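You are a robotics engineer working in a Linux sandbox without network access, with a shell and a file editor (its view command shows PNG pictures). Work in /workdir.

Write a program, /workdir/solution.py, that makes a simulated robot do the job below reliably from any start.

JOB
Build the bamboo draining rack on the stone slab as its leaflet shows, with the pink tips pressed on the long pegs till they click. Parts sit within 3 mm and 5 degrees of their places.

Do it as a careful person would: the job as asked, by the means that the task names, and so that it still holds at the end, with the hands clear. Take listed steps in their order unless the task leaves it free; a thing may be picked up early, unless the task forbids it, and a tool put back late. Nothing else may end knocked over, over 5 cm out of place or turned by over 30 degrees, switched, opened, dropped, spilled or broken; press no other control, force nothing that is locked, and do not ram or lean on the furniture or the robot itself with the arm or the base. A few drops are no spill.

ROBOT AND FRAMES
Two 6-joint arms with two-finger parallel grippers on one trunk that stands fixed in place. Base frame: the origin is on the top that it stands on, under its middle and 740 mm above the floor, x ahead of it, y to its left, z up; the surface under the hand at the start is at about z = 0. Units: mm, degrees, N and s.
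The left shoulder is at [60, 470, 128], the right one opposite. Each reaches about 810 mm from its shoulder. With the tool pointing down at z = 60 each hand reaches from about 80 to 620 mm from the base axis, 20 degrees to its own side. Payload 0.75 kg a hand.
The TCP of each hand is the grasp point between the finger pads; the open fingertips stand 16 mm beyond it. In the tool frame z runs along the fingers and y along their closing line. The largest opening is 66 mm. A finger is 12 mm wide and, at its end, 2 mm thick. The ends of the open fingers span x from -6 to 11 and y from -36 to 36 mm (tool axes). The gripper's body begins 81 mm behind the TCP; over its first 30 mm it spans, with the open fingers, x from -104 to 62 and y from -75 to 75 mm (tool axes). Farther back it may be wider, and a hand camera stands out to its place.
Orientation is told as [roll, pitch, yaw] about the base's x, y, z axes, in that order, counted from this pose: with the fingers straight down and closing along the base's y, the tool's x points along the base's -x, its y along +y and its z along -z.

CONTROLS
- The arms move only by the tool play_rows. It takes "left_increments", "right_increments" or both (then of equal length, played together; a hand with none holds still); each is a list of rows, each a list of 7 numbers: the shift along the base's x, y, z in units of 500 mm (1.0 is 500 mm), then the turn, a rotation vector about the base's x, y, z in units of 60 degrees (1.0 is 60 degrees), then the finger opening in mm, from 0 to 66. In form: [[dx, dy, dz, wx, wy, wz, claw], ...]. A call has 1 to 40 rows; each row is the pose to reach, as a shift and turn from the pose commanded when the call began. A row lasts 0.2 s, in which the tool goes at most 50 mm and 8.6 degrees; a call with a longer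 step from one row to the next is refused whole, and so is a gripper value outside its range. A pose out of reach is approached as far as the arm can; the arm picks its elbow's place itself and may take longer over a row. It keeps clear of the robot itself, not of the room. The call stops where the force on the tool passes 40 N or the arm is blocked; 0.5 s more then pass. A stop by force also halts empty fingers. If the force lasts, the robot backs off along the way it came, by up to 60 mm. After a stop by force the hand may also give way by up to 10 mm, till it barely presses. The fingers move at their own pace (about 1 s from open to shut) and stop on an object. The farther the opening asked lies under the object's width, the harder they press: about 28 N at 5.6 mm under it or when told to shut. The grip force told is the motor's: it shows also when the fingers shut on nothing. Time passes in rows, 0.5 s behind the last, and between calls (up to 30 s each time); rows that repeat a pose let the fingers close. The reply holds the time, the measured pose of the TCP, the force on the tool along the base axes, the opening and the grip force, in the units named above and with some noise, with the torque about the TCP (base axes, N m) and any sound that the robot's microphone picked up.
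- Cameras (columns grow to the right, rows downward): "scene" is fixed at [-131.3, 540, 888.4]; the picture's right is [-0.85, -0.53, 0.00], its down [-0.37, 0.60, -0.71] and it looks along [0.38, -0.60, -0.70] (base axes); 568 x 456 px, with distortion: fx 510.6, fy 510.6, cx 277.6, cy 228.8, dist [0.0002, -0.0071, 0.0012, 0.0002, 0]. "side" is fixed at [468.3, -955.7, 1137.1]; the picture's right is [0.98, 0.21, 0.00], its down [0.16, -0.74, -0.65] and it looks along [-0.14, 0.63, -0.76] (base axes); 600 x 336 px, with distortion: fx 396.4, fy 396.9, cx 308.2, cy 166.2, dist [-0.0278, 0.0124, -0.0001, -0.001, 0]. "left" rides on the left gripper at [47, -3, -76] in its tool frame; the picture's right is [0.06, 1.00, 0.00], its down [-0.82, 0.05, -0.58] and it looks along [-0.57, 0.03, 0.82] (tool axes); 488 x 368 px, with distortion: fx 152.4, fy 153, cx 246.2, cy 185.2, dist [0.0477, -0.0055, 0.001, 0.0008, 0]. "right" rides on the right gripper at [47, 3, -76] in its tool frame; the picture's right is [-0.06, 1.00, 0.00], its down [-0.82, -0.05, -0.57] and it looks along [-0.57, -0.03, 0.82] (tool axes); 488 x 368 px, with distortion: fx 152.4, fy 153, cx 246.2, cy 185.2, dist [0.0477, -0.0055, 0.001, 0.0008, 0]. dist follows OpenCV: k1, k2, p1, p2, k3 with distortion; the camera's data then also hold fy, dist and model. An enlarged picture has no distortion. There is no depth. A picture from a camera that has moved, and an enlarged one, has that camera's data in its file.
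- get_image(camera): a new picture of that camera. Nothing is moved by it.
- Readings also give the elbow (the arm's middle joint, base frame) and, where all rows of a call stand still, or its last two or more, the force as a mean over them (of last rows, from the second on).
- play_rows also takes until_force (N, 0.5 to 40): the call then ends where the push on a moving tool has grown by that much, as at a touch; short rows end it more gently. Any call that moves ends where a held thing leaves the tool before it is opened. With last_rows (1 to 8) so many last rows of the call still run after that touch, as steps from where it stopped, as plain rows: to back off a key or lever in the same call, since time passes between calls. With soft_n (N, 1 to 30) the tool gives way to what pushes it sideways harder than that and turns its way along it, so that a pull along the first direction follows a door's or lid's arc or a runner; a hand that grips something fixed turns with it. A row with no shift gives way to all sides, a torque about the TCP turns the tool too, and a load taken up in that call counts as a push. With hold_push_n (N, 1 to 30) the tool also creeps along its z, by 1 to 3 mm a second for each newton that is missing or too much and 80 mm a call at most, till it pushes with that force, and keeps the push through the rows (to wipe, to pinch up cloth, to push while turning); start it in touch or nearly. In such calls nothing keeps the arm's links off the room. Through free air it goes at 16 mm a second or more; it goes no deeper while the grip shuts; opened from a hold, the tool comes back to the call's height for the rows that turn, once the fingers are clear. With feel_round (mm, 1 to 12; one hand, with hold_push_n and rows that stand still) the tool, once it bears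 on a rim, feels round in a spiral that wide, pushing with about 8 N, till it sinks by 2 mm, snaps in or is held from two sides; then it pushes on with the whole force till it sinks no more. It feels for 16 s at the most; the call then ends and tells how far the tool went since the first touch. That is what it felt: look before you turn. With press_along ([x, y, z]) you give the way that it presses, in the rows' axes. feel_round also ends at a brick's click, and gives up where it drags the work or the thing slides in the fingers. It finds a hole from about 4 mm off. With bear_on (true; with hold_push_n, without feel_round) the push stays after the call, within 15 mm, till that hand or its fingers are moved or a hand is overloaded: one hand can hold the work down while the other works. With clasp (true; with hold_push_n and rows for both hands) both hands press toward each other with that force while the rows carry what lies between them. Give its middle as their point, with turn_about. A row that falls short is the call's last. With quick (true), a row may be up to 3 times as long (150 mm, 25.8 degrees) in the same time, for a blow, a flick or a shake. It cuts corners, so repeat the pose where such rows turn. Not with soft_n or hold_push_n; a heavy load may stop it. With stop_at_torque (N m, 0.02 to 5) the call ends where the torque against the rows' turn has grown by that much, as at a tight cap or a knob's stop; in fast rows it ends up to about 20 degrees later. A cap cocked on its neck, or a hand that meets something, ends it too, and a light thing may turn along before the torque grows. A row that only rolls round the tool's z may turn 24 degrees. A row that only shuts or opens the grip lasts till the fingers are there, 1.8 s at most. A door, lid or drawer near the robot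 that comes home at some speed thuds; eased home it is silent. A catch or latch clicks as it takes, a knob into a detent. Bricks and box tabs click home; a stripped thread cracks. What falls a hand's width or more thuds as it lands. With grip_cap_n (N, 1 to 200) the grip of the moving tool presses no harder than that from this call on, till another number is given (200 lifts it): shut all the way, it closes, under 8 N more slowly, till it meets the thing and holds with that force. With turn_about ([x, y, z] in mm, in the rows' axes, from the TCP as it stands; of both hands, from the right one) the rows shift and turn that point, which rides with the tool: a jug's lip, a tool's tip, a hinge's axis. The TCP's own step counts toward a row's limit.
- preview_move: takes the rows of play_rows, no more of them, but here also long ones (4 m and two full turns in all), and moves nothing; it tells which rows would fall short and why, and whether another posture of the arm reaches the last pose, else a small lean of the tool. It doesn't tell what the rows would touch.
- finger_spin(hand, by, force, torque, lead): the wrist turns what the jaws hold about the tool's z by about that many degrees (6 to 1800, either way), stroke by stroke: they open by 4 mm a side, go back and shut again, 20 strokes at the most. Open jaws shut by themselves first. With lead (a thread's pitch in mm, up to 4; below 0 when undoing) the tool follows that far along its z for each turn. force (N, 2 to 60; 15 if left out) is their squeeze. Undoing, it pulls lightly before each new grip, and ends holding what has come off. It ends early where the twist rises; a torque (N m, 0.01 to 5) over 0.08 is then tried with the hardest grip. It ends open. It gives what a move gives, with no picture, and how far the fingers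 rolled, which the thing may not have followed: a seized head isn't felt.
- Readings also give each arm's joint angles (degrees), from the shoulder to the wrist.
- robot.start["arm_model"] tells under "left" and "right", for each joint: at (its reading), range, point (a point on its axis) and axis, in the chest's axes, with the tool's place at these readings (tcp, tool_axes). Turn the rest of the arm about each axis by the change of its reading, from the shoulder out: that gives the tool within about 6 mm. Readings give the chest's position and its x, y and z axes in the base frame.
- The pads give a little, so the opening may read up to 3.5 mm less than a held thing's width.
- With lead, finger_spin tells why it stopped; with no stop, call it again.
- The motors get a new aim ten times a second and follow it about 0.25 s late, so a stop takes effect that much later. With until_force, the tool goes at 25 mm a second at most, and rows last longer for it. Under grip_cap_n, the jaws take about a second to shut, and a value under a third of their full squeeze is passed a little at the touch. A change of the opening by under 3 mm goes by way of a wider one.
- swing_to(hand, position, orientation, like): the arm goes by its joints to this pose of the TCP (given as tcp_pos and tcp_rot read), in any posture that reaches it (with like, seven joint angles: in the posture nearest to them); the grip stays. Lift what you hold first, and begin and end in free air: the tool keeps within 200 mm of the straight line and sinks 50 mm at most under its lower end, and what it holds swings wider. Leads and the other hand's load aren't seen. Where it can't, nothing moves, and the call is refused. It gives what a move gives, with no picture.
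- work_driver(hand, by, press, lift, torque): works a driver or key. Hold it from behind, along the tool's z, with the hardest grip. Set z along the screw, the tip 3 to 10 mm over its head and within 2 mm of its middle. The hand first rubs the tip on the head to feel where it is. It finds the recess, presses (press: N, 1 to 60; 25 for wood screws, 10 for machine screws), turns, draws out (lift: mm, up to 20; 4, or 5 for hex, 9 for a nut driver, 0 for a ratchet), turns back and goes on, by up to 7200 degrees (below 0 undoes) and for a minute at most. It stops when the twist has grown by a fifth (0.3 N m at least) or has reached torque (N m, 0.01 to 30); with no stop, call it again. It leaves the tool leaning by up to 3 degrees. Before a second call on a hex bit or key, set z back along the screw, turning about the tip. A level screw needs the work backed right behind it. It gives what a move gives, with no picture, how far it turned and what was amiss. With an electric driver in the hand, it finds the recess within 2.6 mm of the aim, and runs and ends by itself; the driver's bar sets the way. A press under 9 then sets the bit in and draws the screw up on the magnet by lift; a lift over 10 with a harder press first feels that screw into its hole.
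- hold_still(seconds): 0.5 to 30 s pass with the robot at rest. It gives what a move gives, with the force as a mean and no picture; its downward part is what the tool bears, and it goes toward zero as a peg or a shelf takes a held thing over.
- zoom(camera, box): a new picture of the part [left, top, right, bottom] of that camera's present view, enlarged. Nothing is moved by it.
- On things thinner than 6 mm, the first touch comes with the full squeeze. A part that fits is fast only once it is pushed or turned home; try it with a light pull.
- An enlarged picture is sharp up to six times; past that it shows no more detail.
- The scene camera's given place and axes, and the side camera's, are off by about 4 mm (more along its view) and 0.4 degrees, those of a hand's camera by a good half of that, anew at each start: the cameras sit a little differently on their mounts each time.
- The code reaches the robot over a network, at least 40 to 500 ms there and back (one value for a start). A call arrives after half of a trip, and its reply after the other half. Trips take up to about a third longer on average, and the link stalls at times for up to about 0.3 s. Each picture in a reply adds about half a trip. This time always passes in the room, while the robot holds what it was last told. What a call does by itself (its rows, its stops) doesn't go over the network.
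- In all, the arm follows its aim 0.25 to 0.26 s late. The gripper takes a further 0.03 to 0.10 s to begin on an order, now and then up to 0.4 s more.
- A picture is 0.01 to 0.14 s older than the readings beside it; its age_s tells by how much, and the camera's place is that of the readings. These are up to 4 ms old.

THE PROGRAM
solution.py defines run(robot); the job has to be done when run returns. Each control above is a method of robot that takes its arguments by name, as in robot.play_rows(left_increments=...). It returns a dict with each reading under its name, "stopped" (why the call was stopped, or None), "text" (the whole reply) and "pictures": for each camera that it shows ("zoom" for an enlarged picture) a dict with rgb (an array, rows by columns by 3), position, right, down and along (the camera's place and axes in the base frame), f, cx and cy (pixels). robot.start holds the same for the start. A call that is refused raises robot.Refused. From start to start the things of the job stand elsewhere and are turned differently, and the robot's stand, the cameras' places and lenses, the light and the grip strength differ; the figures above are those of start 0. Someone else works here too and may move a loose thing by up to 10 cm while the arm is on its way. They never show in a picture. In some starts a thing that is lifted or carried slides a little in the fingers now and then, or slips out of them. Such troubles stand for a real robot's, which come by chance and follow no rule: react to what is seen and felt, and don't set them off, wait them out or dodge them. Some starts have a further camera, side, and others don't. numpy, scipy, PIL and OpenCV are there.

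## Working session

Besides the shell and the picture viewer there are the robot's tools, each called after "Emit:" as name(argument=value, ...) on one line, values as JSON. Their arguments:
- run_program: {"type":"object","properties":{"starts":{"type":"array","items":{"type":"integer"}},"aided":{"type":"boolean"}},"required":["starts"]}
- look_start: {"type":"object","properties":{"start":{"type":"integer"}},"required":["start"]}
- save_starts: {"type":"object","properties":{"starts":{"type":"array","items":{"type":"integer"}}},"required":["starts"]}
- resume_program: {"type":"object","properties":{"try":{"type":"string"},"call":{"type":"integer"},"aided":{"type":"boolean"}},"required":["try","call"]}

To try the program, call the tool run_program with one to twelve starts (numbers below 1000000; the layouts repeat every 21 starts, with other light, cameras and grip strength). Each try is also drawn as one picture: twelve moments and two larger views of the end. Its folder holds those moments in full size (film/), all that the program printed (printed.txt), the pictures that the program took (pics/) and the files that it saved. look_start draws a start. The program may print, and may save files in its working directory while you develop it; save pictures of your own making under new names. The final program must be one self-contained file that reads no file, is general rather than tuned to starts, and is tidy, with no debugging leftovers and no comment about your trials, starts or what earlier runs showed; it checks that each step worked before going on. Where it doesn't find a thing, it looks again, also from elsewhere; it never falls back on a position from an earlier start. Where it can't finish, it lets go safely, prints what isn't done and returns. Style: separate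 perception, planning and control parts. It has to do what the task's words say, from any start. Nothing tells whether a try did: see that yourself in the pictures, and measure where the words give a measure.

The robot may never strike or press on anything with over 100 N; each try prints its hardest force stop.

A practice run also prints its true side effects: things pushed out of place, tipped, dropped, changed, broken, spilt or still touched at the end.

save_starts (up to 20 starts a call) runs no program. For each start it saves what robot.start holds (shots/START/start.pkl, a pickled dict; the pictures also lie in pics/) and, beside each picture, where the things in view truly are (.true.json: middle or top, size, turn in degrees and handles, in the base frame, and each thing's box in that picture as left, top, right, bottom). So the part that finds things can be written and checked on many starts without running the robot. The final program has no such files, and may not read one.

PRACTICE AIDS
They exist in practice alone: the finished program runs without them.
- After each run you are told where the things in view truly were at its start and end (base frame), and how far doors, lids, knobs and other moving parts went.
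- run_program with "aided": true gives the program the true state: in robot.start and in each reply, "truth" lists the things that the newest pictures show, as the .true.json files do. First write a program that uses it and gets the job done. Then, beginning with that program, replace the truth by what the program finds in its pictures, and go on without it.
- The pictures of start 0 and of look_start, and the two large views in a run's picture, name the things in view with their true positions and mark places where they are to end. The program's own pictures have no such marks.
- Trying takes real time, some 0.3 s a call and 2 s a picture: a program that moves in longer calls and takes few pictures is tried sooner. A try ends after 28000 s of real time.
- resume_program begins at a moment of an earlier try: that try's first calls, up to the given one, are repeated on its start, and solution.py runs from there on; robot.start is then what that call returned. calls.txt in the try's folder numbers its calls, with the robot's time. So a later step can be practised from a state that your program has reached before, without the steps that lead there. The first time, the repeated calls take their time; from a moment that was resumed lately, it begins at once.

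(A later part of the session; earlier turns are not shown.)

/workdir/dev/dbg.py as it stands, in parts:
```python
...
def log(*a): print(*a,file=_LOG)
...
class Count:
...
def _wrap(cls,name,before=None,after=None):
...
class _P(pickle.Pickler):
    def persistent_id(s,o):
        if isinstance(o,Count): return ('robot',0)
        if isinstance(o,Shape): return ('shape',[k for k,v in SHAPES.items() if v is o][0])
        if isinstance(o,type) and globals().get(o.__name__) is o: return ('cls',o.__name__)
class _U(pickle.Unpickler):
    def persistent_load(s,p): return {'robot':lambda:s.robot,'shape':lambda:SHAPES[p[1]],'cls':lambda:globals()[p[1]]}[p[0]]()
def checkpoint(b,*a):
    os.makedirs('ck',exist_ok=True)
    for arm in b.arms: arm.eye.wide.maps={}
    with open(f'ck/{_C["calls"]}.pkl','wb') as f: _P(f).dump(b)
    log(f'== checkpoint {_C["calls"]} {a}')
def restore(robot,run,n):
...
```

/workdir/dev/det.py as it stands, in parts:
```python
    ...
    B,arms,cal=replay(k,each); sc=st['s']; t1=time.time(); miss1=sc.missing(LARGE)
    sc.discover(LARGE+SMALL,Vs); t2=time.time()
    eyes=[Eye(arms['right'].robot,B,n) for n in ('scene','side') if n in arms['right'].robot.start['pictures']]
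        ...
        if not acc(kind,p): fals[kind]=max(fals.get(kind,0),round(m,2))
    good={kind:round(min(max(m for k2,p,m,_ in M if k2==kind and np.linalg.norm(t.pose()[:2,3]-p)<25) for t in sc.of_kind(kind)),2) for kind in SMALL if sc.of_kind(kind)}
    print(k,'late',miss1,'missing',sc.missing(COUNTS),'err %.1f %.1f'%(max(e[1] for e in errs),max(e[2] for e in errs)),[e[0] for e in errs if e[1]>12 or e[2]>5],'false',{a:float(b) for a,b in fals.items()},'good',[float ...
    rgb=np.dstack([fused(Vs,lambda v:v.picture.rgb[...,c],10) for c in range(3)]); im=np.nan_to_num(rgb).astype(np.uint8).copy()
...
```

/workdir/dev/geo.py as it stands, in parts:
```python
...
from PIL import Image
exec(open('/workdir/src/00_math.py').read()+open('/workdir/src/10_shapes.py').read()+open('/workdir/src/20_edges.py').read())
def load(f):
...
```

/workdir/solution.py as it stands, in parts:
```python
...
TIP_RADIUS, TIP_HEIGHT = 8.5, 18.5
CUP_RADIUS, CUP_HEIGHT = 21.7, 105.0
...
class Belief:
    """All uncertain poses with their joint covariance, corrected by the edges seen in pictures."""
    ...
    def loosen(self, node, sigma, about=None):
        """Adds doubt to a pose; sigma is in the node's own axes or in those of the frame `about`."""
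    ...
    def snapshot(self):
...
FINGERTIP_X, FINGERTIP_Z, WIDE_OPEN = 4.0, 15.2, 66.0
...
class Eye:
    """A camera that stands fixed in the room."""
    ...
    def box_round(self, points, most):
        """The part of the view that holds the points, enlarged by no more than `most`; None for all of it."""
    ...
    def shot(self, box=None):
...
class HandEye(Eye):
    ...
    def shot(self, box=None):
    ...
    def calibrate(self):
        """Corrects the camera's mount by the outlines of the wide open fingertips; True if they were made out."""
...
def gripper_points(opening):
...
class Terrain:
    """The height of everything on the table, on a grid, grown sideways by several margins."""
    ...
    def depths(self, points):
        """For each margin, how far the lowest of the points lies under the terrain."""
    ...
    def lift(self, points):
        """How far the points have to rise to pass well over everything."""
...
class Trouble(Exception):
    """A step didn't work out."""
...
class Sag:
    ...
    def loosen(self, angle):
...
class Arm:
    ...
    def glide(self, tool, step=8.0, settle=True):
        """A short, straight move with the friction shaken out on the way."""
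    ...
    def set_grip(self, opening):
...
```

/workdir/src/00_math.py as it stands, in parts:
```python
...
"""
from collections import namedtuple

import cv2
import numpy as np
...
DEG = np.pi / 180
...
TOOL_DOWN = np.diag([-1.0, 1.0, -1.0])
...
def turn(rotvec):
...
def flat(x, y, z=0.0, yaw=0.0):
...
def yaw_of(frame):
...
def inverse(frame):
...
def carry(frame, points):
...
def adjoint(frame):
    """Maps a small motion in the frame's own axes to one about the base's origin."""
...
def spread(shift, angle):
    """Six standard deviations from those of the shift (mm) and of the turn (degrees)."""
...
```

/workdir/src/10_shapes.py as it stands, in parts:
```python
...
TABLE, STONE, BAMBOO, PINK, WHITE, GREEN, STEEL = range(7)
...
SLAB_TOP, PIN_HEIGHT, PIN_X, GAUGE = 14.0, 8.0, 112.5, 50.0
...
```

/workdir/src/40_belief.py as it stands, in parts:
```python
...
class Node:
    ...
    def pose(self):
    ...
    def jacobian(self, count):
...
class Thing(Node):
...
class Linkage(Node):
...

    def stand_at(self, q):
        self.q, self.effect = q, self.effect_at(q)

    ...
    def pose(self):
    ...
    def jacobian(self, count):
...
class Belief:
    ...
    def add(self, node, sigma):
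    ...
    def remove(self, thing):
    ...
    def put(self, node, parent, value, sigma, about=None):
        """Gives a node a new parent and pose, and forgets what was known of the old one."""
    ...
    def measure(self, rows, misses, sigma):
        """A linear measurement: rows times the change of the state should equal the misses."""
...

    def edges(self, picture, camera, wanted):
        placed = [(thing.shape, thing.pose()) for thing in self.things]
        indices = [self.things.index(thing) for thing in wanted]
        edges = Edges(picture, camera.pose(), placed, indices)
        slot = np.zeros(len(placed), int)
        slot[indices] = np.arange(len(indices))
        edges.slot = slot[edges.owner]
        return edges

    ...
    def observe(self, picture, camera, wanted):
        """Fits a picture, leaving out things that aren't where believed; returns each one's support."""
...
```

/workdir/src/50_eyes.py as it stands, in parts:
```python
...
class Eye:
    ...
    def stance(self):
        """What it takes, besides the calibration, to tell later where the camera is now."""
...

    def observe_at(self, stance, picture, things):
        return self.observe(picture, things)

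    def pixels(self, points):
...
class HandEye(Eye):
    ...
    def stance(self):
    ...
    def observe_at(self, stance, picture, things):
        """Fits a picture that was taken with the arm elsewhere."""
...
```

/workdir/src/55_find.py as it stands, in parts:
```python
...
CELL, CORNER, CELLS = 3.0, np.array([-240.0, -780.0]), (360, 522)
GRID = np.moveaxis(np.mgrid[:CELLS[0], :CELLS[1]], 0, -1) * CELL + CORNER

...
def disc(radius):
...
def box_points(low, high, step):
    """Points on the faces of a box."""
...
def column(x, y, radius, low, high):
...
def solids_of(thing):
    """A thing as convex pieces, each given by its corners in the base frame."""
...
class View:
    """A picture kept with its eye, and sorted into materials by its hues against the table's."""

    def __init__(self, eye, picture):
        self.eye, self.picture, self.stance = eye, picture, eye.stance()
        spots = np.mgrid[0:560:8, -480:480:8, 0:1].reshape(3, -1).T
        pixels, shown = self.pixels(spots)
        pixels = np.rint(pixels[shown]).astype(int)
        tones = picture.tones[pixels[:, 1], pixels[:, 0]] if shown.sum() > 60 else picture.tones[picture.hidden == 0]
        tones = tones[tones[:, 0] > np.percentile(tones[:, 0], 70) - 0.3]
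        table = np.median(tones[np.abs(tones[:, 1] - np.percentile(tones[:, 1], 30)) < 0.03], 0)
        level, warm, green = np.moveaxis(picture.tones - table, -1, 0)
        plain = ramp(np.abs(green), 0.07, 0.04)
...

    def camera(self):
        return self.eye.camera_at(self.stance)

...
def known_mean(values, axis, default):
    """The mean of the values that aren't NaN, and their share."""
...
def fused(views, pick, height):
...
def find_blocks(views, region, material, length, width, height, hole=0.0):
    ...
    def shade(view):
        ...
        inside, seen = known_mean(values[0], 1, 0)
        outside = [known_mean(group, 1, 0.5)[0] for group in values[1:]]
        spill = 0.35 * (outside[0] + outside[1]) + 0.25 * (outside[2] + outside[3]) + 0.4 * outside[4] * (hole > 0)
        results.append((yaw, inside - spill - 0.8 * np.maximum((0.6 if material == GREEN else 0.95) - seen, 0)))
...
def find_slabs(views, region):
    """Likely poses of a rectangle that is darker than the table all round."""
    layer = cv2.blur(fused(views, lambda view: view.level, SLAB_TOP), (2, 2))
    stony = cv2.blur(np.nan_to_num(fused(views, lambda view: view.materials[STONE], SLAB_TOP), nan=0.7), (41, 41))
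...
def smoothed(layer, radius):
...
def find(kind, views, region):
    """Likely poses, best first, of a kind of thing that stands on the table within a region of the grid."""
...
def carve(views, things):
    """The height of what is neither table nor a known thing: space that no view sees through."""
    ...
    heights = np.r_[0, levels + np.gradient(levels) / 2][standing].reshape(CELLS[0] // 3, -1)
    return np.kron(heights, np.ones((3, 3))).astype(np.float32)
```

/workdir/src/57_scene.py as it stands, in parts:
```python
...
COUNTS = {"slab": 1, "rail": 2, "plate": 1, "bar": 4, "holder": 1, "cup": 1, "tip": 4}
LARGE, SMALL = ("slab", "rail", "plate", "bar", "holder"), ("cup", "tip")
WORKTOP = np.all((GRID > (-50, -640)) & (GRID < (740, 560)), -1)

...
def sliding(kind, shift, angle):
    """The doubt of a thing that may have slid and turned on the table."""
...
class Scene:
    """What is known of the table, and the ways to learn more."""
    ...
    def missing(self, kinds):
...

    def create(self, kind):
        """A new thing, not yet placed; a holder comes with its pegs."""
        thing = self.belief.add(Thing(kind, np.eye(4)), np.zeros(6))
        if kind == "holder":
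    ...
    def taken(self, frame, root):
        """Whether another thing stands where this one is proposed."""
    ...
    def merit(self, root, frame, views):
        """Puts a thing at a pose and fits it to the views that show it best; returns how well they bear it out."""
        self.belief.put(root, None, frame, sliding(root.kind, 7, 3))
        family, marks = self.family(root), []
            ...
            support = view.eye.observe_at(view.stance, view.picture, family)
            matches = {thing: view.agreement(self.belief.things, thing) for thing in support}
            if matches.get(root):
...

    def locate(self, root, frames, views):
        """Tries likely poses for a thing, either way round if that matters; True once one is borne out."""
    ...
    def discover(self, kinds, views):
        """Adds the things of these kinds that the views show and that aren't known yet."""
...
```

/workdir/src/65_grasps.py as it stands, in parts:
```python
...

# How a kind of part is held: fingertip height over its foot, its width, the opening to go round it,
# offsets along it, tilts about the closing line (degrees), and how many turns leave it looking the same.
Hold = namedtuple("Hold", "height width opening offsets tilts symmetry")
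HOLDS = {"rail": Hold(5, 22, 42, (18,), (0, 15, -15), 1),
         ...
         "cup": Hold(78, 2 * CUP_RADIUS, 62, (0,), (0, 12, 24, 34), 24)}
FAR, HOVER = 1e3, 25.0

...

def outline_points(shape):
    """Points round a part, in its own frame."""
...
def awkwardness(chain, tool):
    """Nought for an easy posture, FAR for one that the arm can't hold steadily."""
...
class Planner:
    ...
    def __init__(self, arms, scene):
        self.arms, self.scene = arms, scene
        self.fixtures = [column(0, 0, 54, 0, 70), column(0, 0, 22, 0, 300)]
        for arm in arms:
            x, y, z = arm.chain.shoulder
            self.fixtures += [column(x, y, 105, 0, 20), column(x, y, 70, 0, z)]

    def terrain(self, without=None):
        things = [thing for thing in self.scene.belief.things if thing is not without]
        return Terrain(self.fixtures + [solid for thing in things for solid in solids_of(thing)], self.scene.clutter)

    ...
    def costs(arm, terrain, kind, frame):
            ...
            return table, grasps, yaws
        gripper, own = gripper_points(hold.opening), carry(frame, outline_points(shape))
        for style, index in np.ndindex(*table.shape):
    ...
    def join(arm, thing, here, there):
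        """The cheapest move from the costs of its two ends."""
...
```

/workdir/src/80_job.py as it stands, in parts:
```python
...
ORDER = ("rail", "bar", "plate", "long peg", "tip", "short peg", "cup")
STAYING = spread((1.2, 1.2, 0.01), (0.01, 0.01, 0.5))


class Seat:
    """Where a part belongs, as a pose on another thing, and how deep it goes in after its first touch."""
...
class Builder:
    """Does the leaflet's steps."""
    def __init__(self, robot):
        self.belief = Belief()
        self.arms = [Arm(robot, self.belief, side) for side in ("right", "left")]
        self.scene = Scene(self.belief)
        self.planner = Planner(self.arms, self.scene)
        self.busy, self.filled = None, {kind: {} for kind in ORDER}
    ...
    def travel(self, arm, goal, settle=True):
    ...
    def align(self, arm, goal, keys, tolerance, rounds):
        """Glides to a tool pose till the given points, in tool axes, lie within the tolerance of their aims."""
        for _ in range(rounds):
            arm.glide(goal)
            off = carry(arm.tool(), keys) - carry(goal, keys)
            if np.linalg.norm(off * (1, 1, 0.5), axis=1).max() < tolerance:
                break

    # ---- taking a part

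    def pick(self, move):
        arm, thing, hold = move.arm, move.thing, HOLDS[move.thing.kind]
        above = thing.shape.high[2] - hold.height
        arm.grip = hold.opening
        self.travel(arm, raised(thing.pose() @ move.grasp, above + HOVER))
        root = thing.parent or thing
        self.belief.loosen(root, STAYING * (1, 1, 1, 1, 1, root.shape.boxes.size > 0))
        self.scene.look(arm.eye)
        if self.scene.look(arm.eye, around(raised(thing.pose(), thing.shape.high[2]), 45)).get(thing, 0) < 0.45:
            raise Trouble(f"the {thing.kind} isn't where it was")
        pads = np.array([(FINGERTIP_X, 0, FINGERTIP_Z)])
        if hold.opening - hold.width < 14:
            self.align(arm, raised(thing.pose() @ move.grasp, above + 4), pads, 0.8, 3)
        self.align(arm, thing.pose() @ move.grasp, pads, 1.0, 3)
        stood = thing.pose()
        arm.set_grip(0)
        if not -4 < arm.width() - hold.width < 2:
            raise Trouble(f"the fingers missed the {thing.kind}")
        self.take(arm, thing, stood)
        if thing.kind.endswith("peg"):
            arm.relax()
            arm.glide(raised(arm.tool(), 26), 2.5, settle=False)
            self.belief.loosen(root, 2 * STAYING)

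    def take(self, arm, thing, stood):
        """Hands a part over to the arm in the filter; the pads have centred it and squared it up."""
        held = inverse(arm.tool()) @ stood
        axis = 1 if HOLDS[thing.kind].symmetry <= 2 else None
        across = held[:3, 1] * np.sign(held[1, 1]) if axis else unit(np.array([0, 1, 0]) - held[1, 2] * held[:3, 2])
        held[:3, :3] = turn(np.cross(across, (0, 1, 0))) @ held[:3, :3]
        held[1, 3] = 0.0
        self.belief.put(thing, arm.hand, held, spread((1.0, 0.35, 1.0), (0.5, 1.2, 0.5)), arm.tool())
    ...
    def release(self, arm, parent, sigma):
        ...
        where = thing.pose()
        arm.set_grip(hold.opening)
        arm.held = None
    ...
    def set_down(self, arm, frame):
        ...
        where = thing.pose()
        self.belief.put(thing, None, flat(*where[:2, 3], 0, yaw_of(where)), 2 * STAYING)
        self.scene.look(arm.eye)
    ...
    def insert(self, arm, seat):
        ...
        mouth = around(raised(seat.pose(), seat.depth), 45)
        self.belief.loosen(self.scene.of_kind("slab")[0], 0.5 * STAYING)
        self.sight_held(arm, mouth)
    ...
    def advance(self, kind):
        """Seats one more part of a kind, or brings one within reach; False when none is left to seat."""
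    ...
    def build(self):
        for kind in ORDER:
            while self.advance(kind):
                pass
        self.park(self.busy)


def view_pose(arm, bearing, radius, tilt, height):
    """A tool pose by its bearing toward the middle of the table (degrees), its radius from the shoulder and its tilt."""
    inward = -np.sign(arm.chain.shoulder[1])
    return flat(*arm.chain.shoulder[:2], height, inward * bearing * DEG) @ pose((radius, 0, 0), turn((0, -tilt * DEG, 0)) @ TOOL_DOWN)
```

```bash
cd /workdir; python3 - <<'E'
p='/workdir/src/00_math.py'; s=open(p).read()
s=s.replace("from collections import namedtuple\n","from collections import namedtuple\nfrom contextlib import contextmanager\n",1)
open(p,'w').write(s)
p='/workdir/src/50_eyes.py'; s=open(p).read()
s=s.replace('''    def observe_at(self, stance, picture, things):
        return self.observe(picture, things)
''','''    def stand_at(self, stance):
        pass

    @contextmanager
    def back_at(self, stance):
        """Lets a picture be fitted that was taken with the camera elsewhere."""
        now = self.stance()
        self.stand_at(stance)
        yield
        self.stand_at(now)
''')
a=s.index('    def observe_at(self, stance, picture, things):\n        """Fits'); b=s.index("    def stand_at(self, q):")
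s=s[:a]+s[b:]
open(p,'w').write(s)
p='/workdir/src/40_belief.py'; s=open(p).read()
s=s.replace('''    def edges(self, picture, camera, wanted):''','''    def tie(self, thing, camera, shift, angle):
        """Notes that a thing lies about where the camera is believed to see it, wherever the camera truly is."""
        where = thing.pose()[:3, 3]
        motion = adjoint(pose(-where)) @ (thing.jacobian(len(self.cov)) - camera.jacobian(len(self.cov)))
        across = np.linalg.svd((where - camera.pose()[:3, 3])[None])[2][1:]
        self.measure(np.vstack([across @ motion[:3], motion[5]]), np.zeros(3), (shift, shift, angle * DEG))

    def edges(self, picture, camera, wanted):''')
open(p,'w').write(s)
p='/workdir/src/57_scene.py'; s=open(p).read()
a=s.index("        self.belief.put(root, None, frame, sliding(root.kind, 7, 3))"); b=s.index("            matches = {")
s=s[:a]+'''        self.belief.put(root, None, frame, sliding(root.kind, 60, 15))
        family, marks = self.family(root), []

        def showing(view):
            pixels, shown = view.pixels(carry(frame, box_points(root.shape.low, root.shape.high, 25)))
            return shown.mean() ** 4 * view.picture.focal[0] / np.linalg.norm(view.camera()[:3, 3] - frame[:3, 3])

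        for rank, view in enumerate(sorted(views, key=showing, reverse=True)[:3]):
            with view.eye.back_at(view.stance):
                if rank == 0:
                    self.belief.tie(root, view.eye.node, 6, 3)
                support = view.eye.observe(view.picture, family)
'''+s[b:]
open(p,'w').write(s)
p='/workdir/src/55_find.py'; s=open(p).read()
s=s.replace('''        outside = [known_mean(group, 1, 0.5)[0] for group in values[1:]]
        spill = 0.35 * (outside[0] + outside[1])''','''        outside = [known_mean(group, 1, 0.3 if material == GREEN else 1)[0] for group in values[1:]]
        spill = 0.5 * np.maximum(outside[0], outside[1])''')
open(p,'w').write(s)
p='/workdir/dev/det.py'; s=open(p).read()
s=s.replace("sc.discover(LARGE+SMALL,Vs); t2=time.time()","""sc.discover(LARGE,Vs); good={}
    for kind in SMALL:
        fr=find(kind,Vs,WORKTOP); good[kind]=[f'{f[0,3]:.0f},{f[1,3]:.0f}:{s:.2f}' for f,s in zip(fr,PK[-1])]
        for f in fr[:COUNTS[kind]]: B.add(Thing(kind,f),spread([2,2,.01],.01))
    t2=time.time()""")
s=s.replace("ims=[]\n","""ims=[]; PK=[]; _pk=peaks
def peaks(scores,*a,**k):
    r=_pk(scores,*a,**k); PK.append(scores[r]); return r
""")
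a=s.index("    good={kind:round"); b=s.index("    print(k,'late'")
s=s[:a]+s[b:]
s=s.replace("'good',[float(g) for g in good.values()]","' '.join(x.split(':')[1] for x in good['cup'][:2]),'|',' '.join(x.split(':')[1] for x in good['tip'][:5])")
open(p,'w').write(s)
E
(python3 dev/det.py -b $(seq 10 19) > /tmp/b.txt 2>&1 &) ; python3 dev/det.py $(seq 0 9) | cut -c1-220; sleep 5; cut -c1-220 /tmp/b.txt
```

```text
0 late ['slab'] missing ['slab'] err 999.0 0.7 ['slab'] false {'bar': 0.57, 'plate': 0.09} 0.52 0.47 | 1.17 1.12 1.11 1.10 0.78 10+6+7s
1 late ['slab'] missing ['slab'] err 999.0 0.4 ['slab'] false {'bar': 0.43} 0.61 0.47 | 1.19 1.17 1.13 1.11 0.53 10+7+7s
2 late ['slab'] missing ['slab'] err 999.0 0.2 ['slab'] false {'bar': 0.44, 'rail': 0.43} 0.63 0.45 | 1.19 1.14 1.11 1.09 0.68 11+6+6s
3 late ['slab'] missing ['slab'] err 999.0 0.8 ['slab'] false {'bar': 0.45, 'plate': 0.08} 0.66 0.45 | 1.18 1.15 1.11 1.07 0.95 11+6+6s
4 late ['slab'] missing ['slab'] err 999.0 0.6 ['slab'] false {'bar': 0.55, 'holder': 0.86, 'rail': 0.49} 0.60 0.42 | 1.17 1.12 1.09 1.00 0.79 12+6+7s
5 late ['slab'] missing ['slab'] err 999.0 0.8 ['slab'] false {'rail': 0.54, 'bar': 0.79} 0.67 0.48 | 1.20 1.16 1.15 1.13 0.58 10+6+6s
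6 late ['slab'] missing ['slab'] err 999.0 63.1 ['slab', 'bar'] false {'bar': 0.12, 'plate': 0.13} 0.64 0.45 | 1.20 1.14 1.13 0.73 0.61 11+6+7s
7 late ['slab'] missing ['slab'] err 999.0 0.6 ['slab'] false {'bar': 0.22, 'holder': 0.58, 'rail': 0.8, 'plate': 0.14} 0.59 0.44 | 1.16 1.15 1.12 1.11 0.53 14+5+6s
8 late ['slab'] missing ['slab'] err 999.0 2.5 ['slab', 'bar'] false {'bar': 0.63, 'rail': 0.51, 'plate': 0.17} 0.74 0.46 | 1.16 1.16 1.13 1.07 0.73 15+6+6s
9 late ['slab'] missing ['slab'] err 999.0 0.3 ['slab'] false {'bar': 0.57, 'plate': 0.18, 'rail': 0.03} 0.62 0.43 | 1.21 1.18 1.14 1.13 0.50 13+6+6s
10 late ['slab'] missing ['slab'] err 999.0 1.7 ['slab', 'rail', 'bar'] false {'bar': 0.68, 'plate': 0.09} 0.70 0.46 | 1.19 1.18 1.14 1.04 0.60 9+6+8s
11 late ['slab'] missing ['slab'] err 999.0 0.4 ['slab'] false {'bar': 0.44, 'rail': 0.13} 0.67 0.42 | 1.19 1.12 1.11 0.87 0.49 12+7+7s
12 late ['slab'] missing ['slab'] err 999.0 14.1 ['slab', 'bar'] false {'bar': 0.7, 'plate': 0.12} 0.68 0.43 | 1.20 1.18 1.17 0.96 0.52 10+6+5s
13 late ['slab'] missing ['slab'] err 999.0 0.7 ['slab'] false {'bar': 0.4, 'rail': 0.43, 'plate': 0.18} 0.58 0.47 | 1.19 1.17 1.15 1.14 0.54 12+6+6s
14 late ['slab'] missing ['slab'] err 999.0 0.4 ['slab'] false {'bar': 0.32, 'rail': 0.0, 'plate': 0.03} 0.69 0.45 | 1.14 1.13 1.08 0.90 0.75 11+7+7s
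15 late ['slab'] missing ['slab'] err 999.0 0.7 ['slab'] false {'bar': 0.87, 'holder': 0.68, 'rail': 0.8} 0.60 0.45 | 1.19 1.16 1.13 1.12 0.61 10+6+6s
16 late ['slab'] missing ['slab'] err 999.0 0.7 ['slab'] false {'bar': 0.25, 'rail': 0.81, 'plate': 0.15} 0.60 0.44 | 1.17 1.12 1.11 1.09 0.49 12+6+7s
17 late ['slab'] missing ['slab'] err 999.0 0.9 ['slab', 'rail'] false {'bar': 0.58, 'holder': 0.94, 'rail': 0.58, 'plate': 0.21} 0.63 0.45 | 1.16 1.15 1.14 1.08 13+6+6s
18 late ['slab'] missing ['slab'] err 999.0 0.8 ['slab', 'rail'] false {'rail': 0.7, 'bar': 0.55, 'plate': 0.14} 0.67 0.48 | 1.18 1.16 0.97 0.95 0.76 12+6+7s
19 late ['slab'] missing ['slab'] err 999.0 0.9 ['slab'] false {'bar': 0.21, 'holder': 0.93, 'plate': 0.07} 0.60 0.45 | 1.18 1.17 1.15 1.10 0.96 10+6+6s
```

View /tmp/m.png

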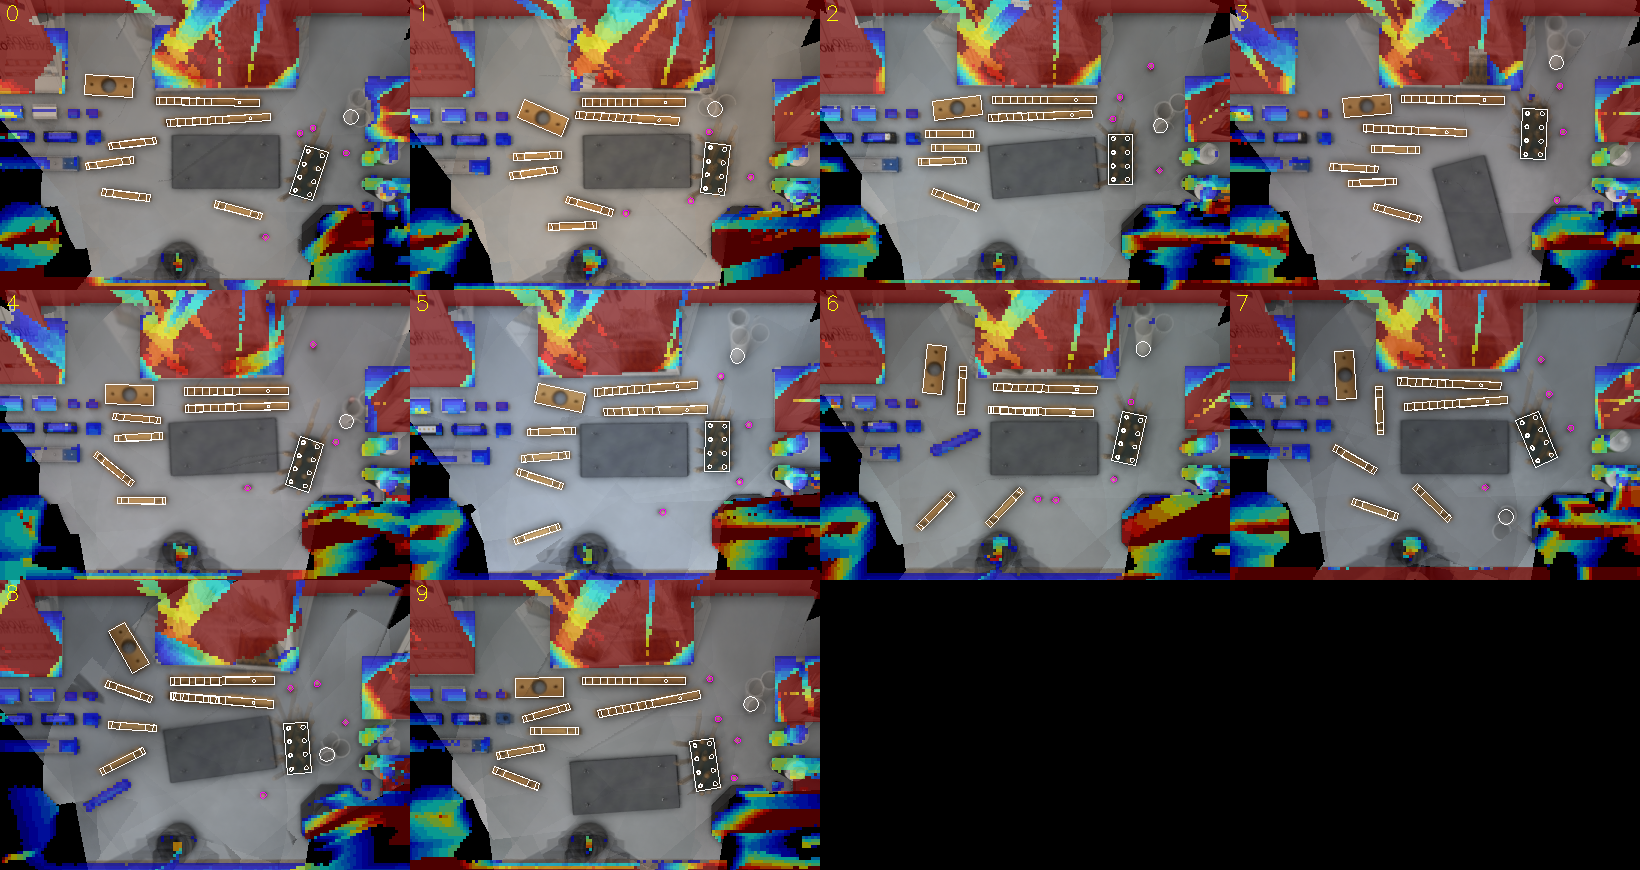

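```bash
cd /workdir; python3 - <<'E'
p='/workdir/src/55_find.py'; s=open(p).read()
s=s.replace("layer = cv2.blur(fused(views, lambda view: view.level, SLAB_TOP), (2, 2))","layer = fused(views, lambda view: view.level, SLAB_TOP)")
s=s.replace('''    return np.kron(heights, np.ones((3, 3))).astype(np.float32)
''','''    return lean_leaflets(np.kron(heights, np.ones((3, 3))).astype(np.float32), views)


def lean_leaflets(heights, views):
    """Views from the front can't see through the space over a sheet that leans back; this clears it."""
    paper = smoothed(fused(views, lambda view: view.materials[WHITE], 10), 75) > 0.3
    paper = cv2.dilate(paper.astype(np.uint8), disc(45 / CELL)) > 0
    solid = cv2.morphologyEx((heights > 0).astype(np.uint8), cv2.MORPH_CLOSE, np.ones((1, 13), np.uint8)) > 0
    behind = np.cumsum(solid & paper, 0) * CELL
    return np.where(solid & paper, np.minimum(np.maximum(heights, 250), 10 + LEAFLET_SLOPE * behind), heights)
''')
s=s.replace("GRID = np.moveaxis","LEAFLET_SLOPE = 1.5\nGRID = np.moveaxis")
open(p,'w').write(s)
p='/workdir/src/57_scene.py'; s=open(p).read()
s+='''
    def review(self, views):
        """With the cameras now calibrated by first guesses, finds the large things anew in all views together."""
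        for thing in list(self.belief.things):
            self.belief.remove(thing)
        self.belief.cov *= 2
        self.discover(LARGE, views)
'''
open(p,'w').write(s)
p='/workdir/dev/det.py'; s=open(p).read()
s=s.replace("sc.discover(LARGE,Vs); good={}","M.clear(); sc.review(Vs); good={}")
s=s.replace("    fals={}\n","    fals={}; low=min(max([m for k2,p,m,_ in M if k2==t.kind and np.linalg.norm(t.pose()[:2,3]-p)<25] or [0]) for t in B.things if t.kind in LARGE)\n").replace("'false',","'low %.2f'%low,'false',")
open(p,'w').write(s)
E
(python3 dev/det.py -b $(seq 10 19) > /tmp/b.txt 2>&1 &) ; python3 dev/det.py $(seq 0 9) | cut -c1-220; sleep 12; cut -c1-220 /tmp/b.txt
```

```text
0 late [] missing [] err 3.7 0.8 [] low 0.82 false {} 0.52 0.47 | 1.18 1.12 1.12 1.11 0.84 9+14+9s
1 late [] missing [] err 7.7 0.5 [] low 0.75 false {} 0.60 0.47 | 1.19 1.16 1.14 1.11 0.51 9+15+8s
2 late [] missing [] err 1.5 0.2 [] low 0.76 false {} 0.63 0.48 | 1.19 1.14 1.12 1.10 0.65 10+13+7s
3 late [] missing [] err 4.6 0.7 [] low 0.74 false {} 0.66 0.45 | 1.19 1.15 1.11 1.11 0.95 8+13+6s
4 late [] missing [] err 3.6 0.5 [] low 0.74 false {} 0.60 0.42 | 1.17 1.13 1.09 1.07 0.80 10+13+6s
5 late [] missing [] err 4.6 0.8 [] low 0.67 false {} 0.67 0.48 | 1.20 1.16 1.15 1.14 0.57 4+7+4s
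6 late [] missing [] err 3.8 0.6 [] low 0.72 false {} 0.64 0.46 | 1.20 1.14 1.13 0.79 0.73 4+7+4s
7 late [] missing [] err 7.4 0.5 [] low 0.68 false {} 0.59 0.43 | 1.16 1.15 1.12 1.11 0.50 6+8+4s
8 late [] missing [] err 6.6 0.8 [] low 0.66 false {} 0.74 0.47 | 1.16 1.16 1.13 1.07 0.84 7+7+4s
9 late [] missing [] err 3.3 0.4 [] low 0.79 false {} 0.62 0.43 | 1.20 1.18 1.14 1.13 0.51 7+8+4s
10 late [] missing [] err 3.5 0.5 [] low 0.79 false {} 0.70 0.46 | 1.19 1.19 1.14 1.04 0.68 8+13+9s
11 late [] missing [] err 6.3 0.4 [] low 0.82 false {} 0.67 0.41 | 1.19 1.13 1.12 0.88 0.50 10+12+6s
12 late [] missing [] err 1.8 0.7 [] low 0.76 false {} 0.69 0.43 | 1.20 1.18 1.17 0.95 0.67 10+12+6s
13 late [] missing [] err 2.2 0.5 [] low 0.82 false {} 0.58 0.47 | 1.19 1.17 1.15 1.15 0.55 11+13+7s
14 late [] missing [] err 3.1 0.5 [] low 0.78 false {} 0.69 0.45 | 1.14 1.13 1.09 0.87 0.82 9+14+6s
15 late [] missing [] err 3.3 0.6 [] low 0.79 false {} 0.60 0.48 | 1.20 1.16 1.13 1.12 0.64 5+7+4s
16 late [] missing [] err 4.3 0.8 [] low 0.79 false {} 0.60 0.44 | 1.17 1.12 1.11 1.09 0.51 5+7+4s
17 late [] missing [] err 7.4 0.8 [] low 0.73 false {} 0.63 0.46 | 1.16 1.15 1.14 1.08 5+8+4s
18 late [] missing [] err 5.4 0.7 [] low 0.74 false {'slab': 0.12} 0.67 0.48 | 1.18 1.16 0.96 0.95 0.94 6+8+4s
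19 late [] missing [] err 5.1 0.9 [] low 0.78 false {} 0.60 0.45 | 1.18 1.17 1.15 1.10 0.90 4+8+5s
```

View /tmp/m2.png

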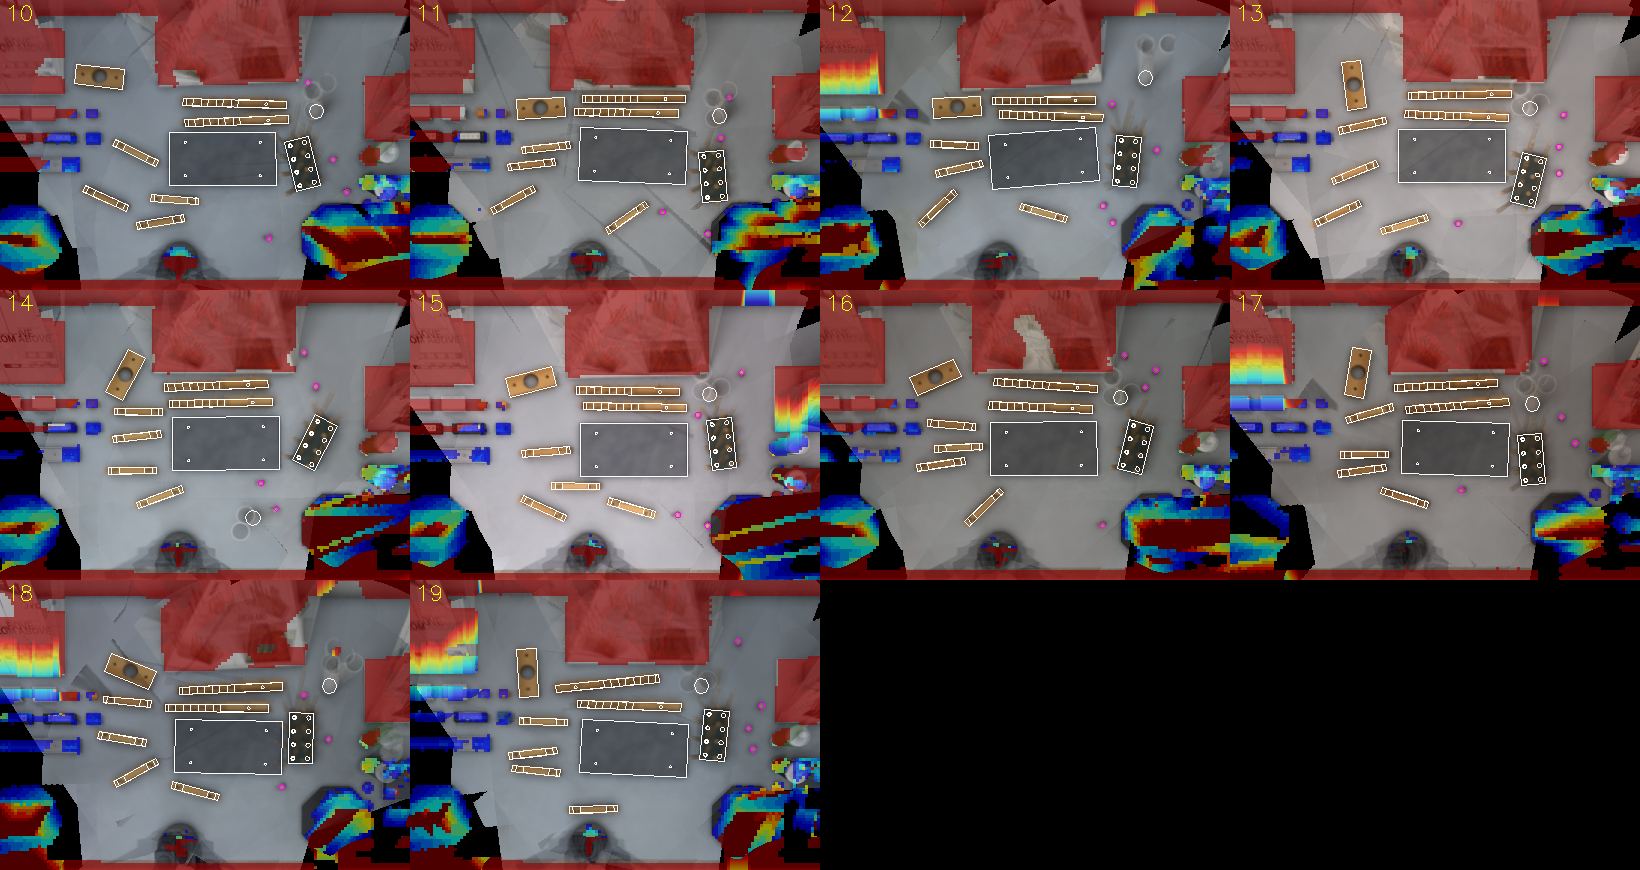

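```bash
cd /workdir; python3 - <<'E'
p='/workdir/src/55_find.py'; s=open(p).read()
a=s.index("def lean_leaflets")
s=s[:a]+'''def lean_leaflets(heights, views):
    """Views from the front can't see through the space over a sheet that leans back; this clears it."""
    paper = smoothed(fused(views, lambda view: view.materials[WHITE], 10), 75) > 0.3
    solid = cv2.morphologyEx((heights > 0).astype(np.uint8), cv2.MORPH_CLOSE, np.ones((1, 13), np.uint8))
    solid &= cv2.dilate(paper.astype(np.uint8), disc(45 / CELL))
    sheet = cv2.morphologyEx(solid, cv2.MORPH_OPEN, np.ones((25, 45), np.uint8))
    sheet = (cv2.dilate(sheet, np.ones((13, 7), np.uint8)) & solid) > 0
    count = np.cumsum(sheet, 0)
    behind = (count - np.maximum.accumulate(np.where(sheet, 0, count), 0)) * CELL
    return np.where(sheet, np.minimum(10 + LEAFLET_SLOPE * behind, 260), heights).astype(np.float32)
'''
s=s.replace('''    def __init__(self, eye, picture):
        self.eye, self.picture, self.stance = eye, picture, eye.stance()
        spots =''','''    def __init__(self, eye, picture, table=None):
        self.eye, self.picture, self.stance = eye, picture, eye.stance()
        self.table = self.table_tone() if table is None else table
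@@@
    def table_tone(self):
        """The table is the coolest of the large, light surfaces."""
        picture = self.picture
        spots =''')
a=s.index("        table = np.median(tones[np.abs"); b=s.index("        level, warm, green ="); c=s.index("    def camera(self):")
body=s[b:c].rstrip()+"\n"
s=s[:a]+s[a:b].replace("table = np.median","return np.median")+"\n"+s[c:]
s=s.replace("@@@",body.replace("picture.tones - table","picture.tones - self.table"))
open(p,'w').write(s)

p='/workdir/src/57_scene.py'; s=open(p).read()
s=s.replace('''    def create(self, kind):''','''    def close_view(self, view, frame):
        """An enlarged view of a spot, taken from where the given view was."""
        eye = view.eye
        return View(eye, eye.shot(eye.box_round(carry(frame, box_points((-35, -35, 0), (35, 35, 110), 200)), 5)), view.table)

    def create(self, kind):''')
a=s.index("    def locate(self"); b=s.index("    def review(")
s=s[:a]+'''    def locate(self, root, frames, views_of):
        """Tries likely poses for a thing, either way round if that matters; True once one is borne out."""
        while frames:
            frame, trials = frames.pop(0), []
            if self.taken(frame, root):
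                continue
            views = views_of(frame)
            before = self.belief.snapshot()
            for spin in (0, np.pi) if root.kind in ("rail", "holder") else (0,):
                merit, shading = self.merit(root, frame @ flat(0, 0, 0, spin), views)
                trials.append((merit + 0.5 * shading * (root.kind == "rail"), merit, self.belief.snapshot()))
                self.belief.restore(before)
            _, merit, state = max(trials, key=lambda trial: trial[0])
            if merit > 0.55:
                self.belief.restore(state)
                return True
        return False

    def discover(self, kinds, views, views_of=None):
        """Adds the things of these kinds that the views show and that aren't known yet."""
        for kind in self.missing(kinds):
            frames = find(kind, views, WORKTOP)
            while frames and self.missing([kind]):
                thing = self.create(kind)
                if not self.locate(thing, frames, views_of or (lambda frame: views)):
                    for member in self.family(thing):
                        self.belief.remove(member)

'''+s[b:]
s=s.replace("thing = self.belief.add(Thing(kind, np.eye(4)), np.zeros(6))","thing = self.belief.add(Thing(kind, NOWHERE), np.zeros(6))")
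s=s.replace("WORKTOP =","NOWHERE = flat(-3000, 0)\nWORKTOP =")
open(p,'w').write(s)

p='/workdir/src/65_grasps.py'; s=open(p).read()
s=s.replace('''# How a kind of part is held: fingertip height over its foot, its width, the opening to go round it,
# offsets along it, tilts about the closing line (degrees), and how many turns leave it looking the same.''','''# How a kind of part is held: fingertip height over its foot, its width, offsets along it,
# tilts about the closing line (degrees), and how many turns leave it looking the same.''')
a=s.index("Hold = namedtuple"); b=s.index("FAR, HOVER")
s=s[:a]+'''Hold = namedtuple("Hold", "height width offsets tilts symmetry")
HOLDS = {"rail": Hold(5, 22, (18,), (0, 15, -15), 1),
         "bar": Hold(5, 20, (0, 16, -16, 32, -32), (0, 15, 30, -15), 2),
         "plate": Hold(3.5, 58, (0,), (0, 15, 30, -15), 2),
         "long peg": Hold(92, 12, (0,), (0, 12, 24, 34), 24),
         "short peg": Hold(54, 12, (0,), (0, 12, 24, 34), 24),
         "tip": Hold(4, 2 * TIP_RADIUS, (0,), (0, 12, 24, 34), 24),
         "cup": Hold(78, 2 * CUP_RADIUS, (0,), (0, 12, 24, 34), 24)}
'''+s[b:]
s=s.replace("gripper_points(hold.opening)","gripper_points(min(hold.width + 10, WIDE_OPEN))")
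s=s.replace('''def outline_points(shape):''','''def opening_for(terrain, tool, hold):
    """The widest of a few openings round a part for which the fingers have room."""
    openings = np.minimum(hold.width + np.array([20, 15, 10]), WIDE_OPEN)
    room = [np.count_nonzero(terrain.depths(carry(tool, gripper_points(opening)))[:2] < 1) for opening in openings]
    return float(openings[np.argmax(room)])


def view_pose(arm, bearing, radius, tilt, height):
    """A tool pose by its bearing toward the middle of the table (degrees), its radius from the shoulder and its tilt."""
    swung = flat(*arm.chain.shoulder[:2], height, -np.sign(arm.chain.shoulder[1]) * bearing * DEG)
    return swung @ pose((radius, 0, 0), turn((0, -tilt * DEG, 0)) @ TOOL_DOWN)


def outline_points(shape):''')
s=s.replace('''        self.fixtures = [column(0, 0, 54, 0, 70), column(0, 0, 22, 0, 300)]
        for arm in arms:
            x, y, z = arm.chain.shoulder
            self.fixtures += [column(x, y, 105, 0, 20), column(x, y, 70, 0, z)]
''','''        self.fixtures = [column(0, 0, 54, 0, 70), column(0, 0, 22, 0, 300)]
        self.beyond_robot = np.linalg.norm(GRID, axis=-1) > 75
        for arm in arms:
            x, y, z = arm.chain.shoulder
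            self.fixtures += [column(x, y, 103, 0, 20), column(x, y, 70, 0, z)]
            self.beyond_robot &= np.linalg.norm(GRID - (x, y), axis=-1) > 160
''')
s=s.replace("self.scene.clutter)","self.scene.clutter * self.beyond_robot)").replace("        return Terrain(self.fixtures + [solid for thing in things for solid in solids_of(thing)], self","        solids = self.fixtures + [solid for thing in things for solid in solids_of(thing)]\n        return Terrain(solids, self")
s+='''
    def vantage(self, spot, height, used=()):
        """An arm and a tool pose from which its camera sees a spot well, if possible not from a place used before."""
        terrain, gripper, best = self.terrain(), gripper_points(WIDE_OPEN), (np.inf, None, None)
        for arm in self.arms:
            if arm.held is None:
                bearing = np.arctan2(*(spot - arm.chain.shoulder)[1::-1])
                for swing, tilt, ahead in itertools.product((0, 45, -45, 90, -90, 140, -140), (0, 14, 28), (0, 70, 150)):
                    tool = flat(*spot[:2], height, bearing + swing * DEG) @ pose((-ahead, 0, 0), turn((0, -tilt * DEG, 0)) @ TOOL_DOWN)
                    camera = tool @ arm.eye.node.value
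                    seen = carry(inverse(camera), spot)
                    sight = spot + (0, 0, 25) + np.linspace(0.1, 0.9, 17)[:, None] * (camera[:3, 3] - spot)
                    cost = (0.3 * awkwardness(arm.chain, tool) + max(terrain.lift(carry(tool, gripper)), 0) / 10 + ahead / 150
                            + 6 * abs(seen[1] / seen[2] + 0.4) + 3 * (terrain.depths(sight)[0] > 0) + abs(swing) / 200
                            + sum(3 * (np.linalg.norm(camera[:3, 3] - other) < 90) for other in used))
                    best = min(best, (cost, arm, tool), key=lambda option: option[0])
        return best[1:]
'''
open(p,'w').write(s)
p='/workdir/src/00_math.py'; s=open(p).read()
s=s.replace("from collections import","import itertools\nfrom collections import",1)
open(p,'w').write(s)

p='/workdir/src/80_job.py'; s=open(p).read()
s=s[:s.index("\n\ndef view_pose")]
s=s.replace('''STAYING = spread''','''SURVEY = {"right": ((5, 250, -5), (45, 250, -5), (85, 230, -5), (70, 430, 10), (52, 460, 12), (28, 460, 12), (5, 430, 5),
                    (10, 260, 0)),
          "left": ((20, 430, 10), (38, 460, 12), (60, 450, 10), (85, 300, 0), (55, 300, 0))}
SURVEY_HEIGHT = 290.0
STAYING = spread''')
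s=s.replace('''class Seat:''','''class Astray(Trouble):
    """A thing isn't where it was believed to be."""

    def __init__(self, thing):
        super().__init__(f"the {thing.kind} isn't where it was")
        self.thing = thing


class Seat:''')
s=s.replace('''        self.belief = Belief()
''','''        self.belief = Belief()
''')
s=s.replace('''        self.scene = Scene(self.belief)
''','''        self.eyes = [Eye(robot, self.belief, name) for name in ("scene", "side") if name in robot.start["pictures"]]
        self.scene = Scene(self.belief)
''')
s=s.replace('''        """Glides to a tool pose till the given points, in tool axes, lie within the tolerance of their aims."""
        for _ in range(rounds):
            arm.glide(goal)
            off = carry(arm.tool(), keys) - carry(goal, keys)
            if np.linalg.norm(off * (1, 1, 0.5), axis=1).max() < tolerance:
                break
''','''        """Glides to a tool pose till the given points, in tool axes, lie within the tolerance of their aims."""
        for _ in range(rounds):
            arm.glide(goal)
            miss = np.linalg.norm((carry(arm.tool(), keys) - carry(goal, keys)) * (1, 1, 0.5), axis=1).max()
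            if miss < tolerance:
                return
        if miss > 3:
            raise Trouble(f"the {arm.side} arm doesn't get to its aim")

    # ---- looking round

    def tour(self):
        """Takes both hand cameras round over the table, calibrating them on the way; returns their views."""
        views = []
        for arm in self.arms:
            arm.grip = WIDE_OPEN
            for bearing, radius, tilt in SURVEY[arm.side]:
                self.travel(arm, view_pose(arm, bearing, radius, tilt, SURVEY_HEIGHT), settle=radius > 450)
                if radius <= 300:
                    arm.eye.calibrate()
                views.append(self.scene.view(arm.eye))
                self.scene.discover(LARGE, views[-1:])
        return views

    def inspect(self, frame):
        """An enlarged view of a spot from close by."""
        arm, tool = self.planner.vantage(frame[:3, 3], 200)
        if self.busy is not arm or np.linalg.norm(arm.tool()[:3, 3] - tool[:3, 3]) > 60:
            arm.grip = WIDE_OPEN
            self.travel(arm, tool, settle=False)
        return [self.scene.close_view(self.scene.view(arm.eye), frame)]

    def survey(self):
        views = self.tour()
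        self.scene.review(views)
        views += [self.scene.view(eye, eye.wide) for eye in self.eyes]
        self.scene.clutter = carve(views, self.belief.things)
        self.scene.discover(SMALL, views, self.inspect)
        self.scene.clutter = carve(views, self.belief.things)

    def seek(self, thing):
        """Looks from several places for a thing that has been moved."""
        spot, views = thing.pose()[:3, 3] * (1, 1, 0), []
        region = WORKTOP & (np.linalg.norm(GRID - spot[:2], axis=-1) < 150)
        for height in (220, 250, 280):
            arm, tool = self.planner.vantage(spot, height, [view.camera()[:3, 3] for view in views])
            arm.grip = WIDE_OPEN
            self.travel(arm, tool, settle=False)
            views.append(self.scene.view(arm.eye))
            closer = (lambda frame: [self.scene.close_view(views[-1], frame)]) if thing.kind in SMALL else (lambda frame: views)
            if self.scene.locate(thing, find(thing.kind, views, region), closer):
                return
        raise Trouble(f"the {thing.kind} can't be found")
''')
s=s.replace('''        arm.grip = hold.opening
''','''        arm.grip = opening_for(self.planner.terrain(thing), thing.pose() @ move.grasp, hold)
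''')
s=s.replace('''            raise Trouble(f"the {thing.kind} isn't where it was")
        pads''','''            raise Astray(root)
        pads''')
s=s.replace("if hold.opening - hold.width < 14:","if arm.grip - hold.width < 14:")
s=s.replace("arm.set_grip(hold.opening)","arm.set_grip(opening_for(self.planner.terrain(thing), arm.tool(), hold))")
s=s.replace('''            while self.advance(kind):
                pass
''','''            for _ in range(20):
                try:
                    if not self.advance(kind):
                        break
                except Astray as trouble:
                    self.seek(trouble.thing)
''')
s=s.replace("self.belief.loosen(root, STAYING * (1, 1, 1, 1, 1, root.shape.boxes.size > 0))","self.belief.loosen(root, sliding(root.kind, 1.2, 0.5))")
s=s.replace("self.belief.loosen(root, 2 * STAYING)","self.belief.loosen(root, sliding(root.kind, 2.5, 1))")
s=s.replace("yaw_of(where)), 2 * STAYING)","yaw_of(where)), sliding(thing.kind, 2.5, 1))")
s=s.replace("0.5 * STAYING)","sliding(\"slab\", 0.6, 0.2))")
s=s.replace("STAYING = spread((1.2, 1.2, 0.01), (0.01, 0.01, 0.5))\n","")
open(p,'w').write(s)
p='/workdir/dev/dbg.py'; s=open(p).read()
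s+='''_wrap(Scene,'merit',None,lambda r,s,root,f,v:log('   merit',root.kind,f[:2,3],r))
_wrap(Builder,'seek',lambda s,t:log('SEEK',t.kind,t.pose()[:3,3]),lambda r,s,t:log(' FOUND',t.pose()[:3,3]))
def _surveyed(r,b):
    log('SURVEYED missing',b.scene.missing(COUNTS)); im=cv2.applyColorMap(np.clip(b.planner.terrain().grown[0],0,255).astype(np.uint8),cv2.COLORMAP_JET); cv2.imwrite('terrain.png',im[::-1,::-1])
_wrap(Builder,'survey',None,_surveyed)
'''
s=s.replace("    for arm in b.arms: arm.eye.wide.maps={}\n","    for e in [a.eye for a in b.arms]+b.eyes: e.wide.maps={}\n")
s=s.replace("    with open(f'ck/","    for arm in b.arms: arm.reply={k:v for k,v in arm.reply.items() if k!='pictures'}\n    with open(f'ck/")
s=s.replace("        if isinstance(o,Count): return ('robot',0)\n","        if isinstance(o,Count): return ('robot',0)\n        if isinstance(o,np.ndarray) and o.ndim==3 and o.size>3e5: return ('none',0)\n").replace("{'robot':lambda:s.robot,","{'none':lambda:None,'robot':lambda:s.robot,")
open(p,'w').write(s)
E
cat > dev/x6.py <<'E'

RESUME=None
def run(robot):
    robot=Count(robot)
    try:
        if RESUME: b=_C['B']=restore(robot,*RESUME)
        else: b=_C['B']=Builder(robot); b.survey()
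        b.build()
    except Exception: log(traceback.format_exc()); print(traceback.format_exc()[-300:])
    print('done',_C['calls'],_C['clock'])
E
python3 dev/det.py 3 9 15 17 | cut -c1-150; python3 /tmp/t4.py 11; dev/mk.sh dev/dbg.py dev/x6.py; python3 -m pyflakes solution.py 2>&1 | head
```

```text
3 late [] missing [] err 4.6 0.7 [] low 0.74 false {} 0.66 0.45 | 1.19 1.15 1.11 1.11 0.95 9+14+8s
9 late [] missing [] err 3.3 0.4 [] low 0.79 false {} 0.62 0.43 | 1.20 1.18 1.14 1.13 0.51 11+12+5s
15 late [] missing [] err 3.3 0.6 [] low 0.79 false {} 0.60 0.48 | 1.20 1.16 1.13 1.12 0.64 6+14+8s
17 late [] missing [] err 7.4 0.8 [] low 0.73 false {} 0.63 0.46 | 1.16 1.15 1.14 1.08 9+13+7s
11 R: r12.7t0 r1.2t0 B: r0.2t0 r8.2t30 l3.6t15 l1.4t0 P: l~0(150,0) r0.1t0 L: r1.2t24 r0.4t12 r0.3t12 r0.0t0 S: r0.5t12 r0.3t12 r0.1t0 r0.0t0 10s
2123 solution.py
python3.13: No module named pyflakes
```

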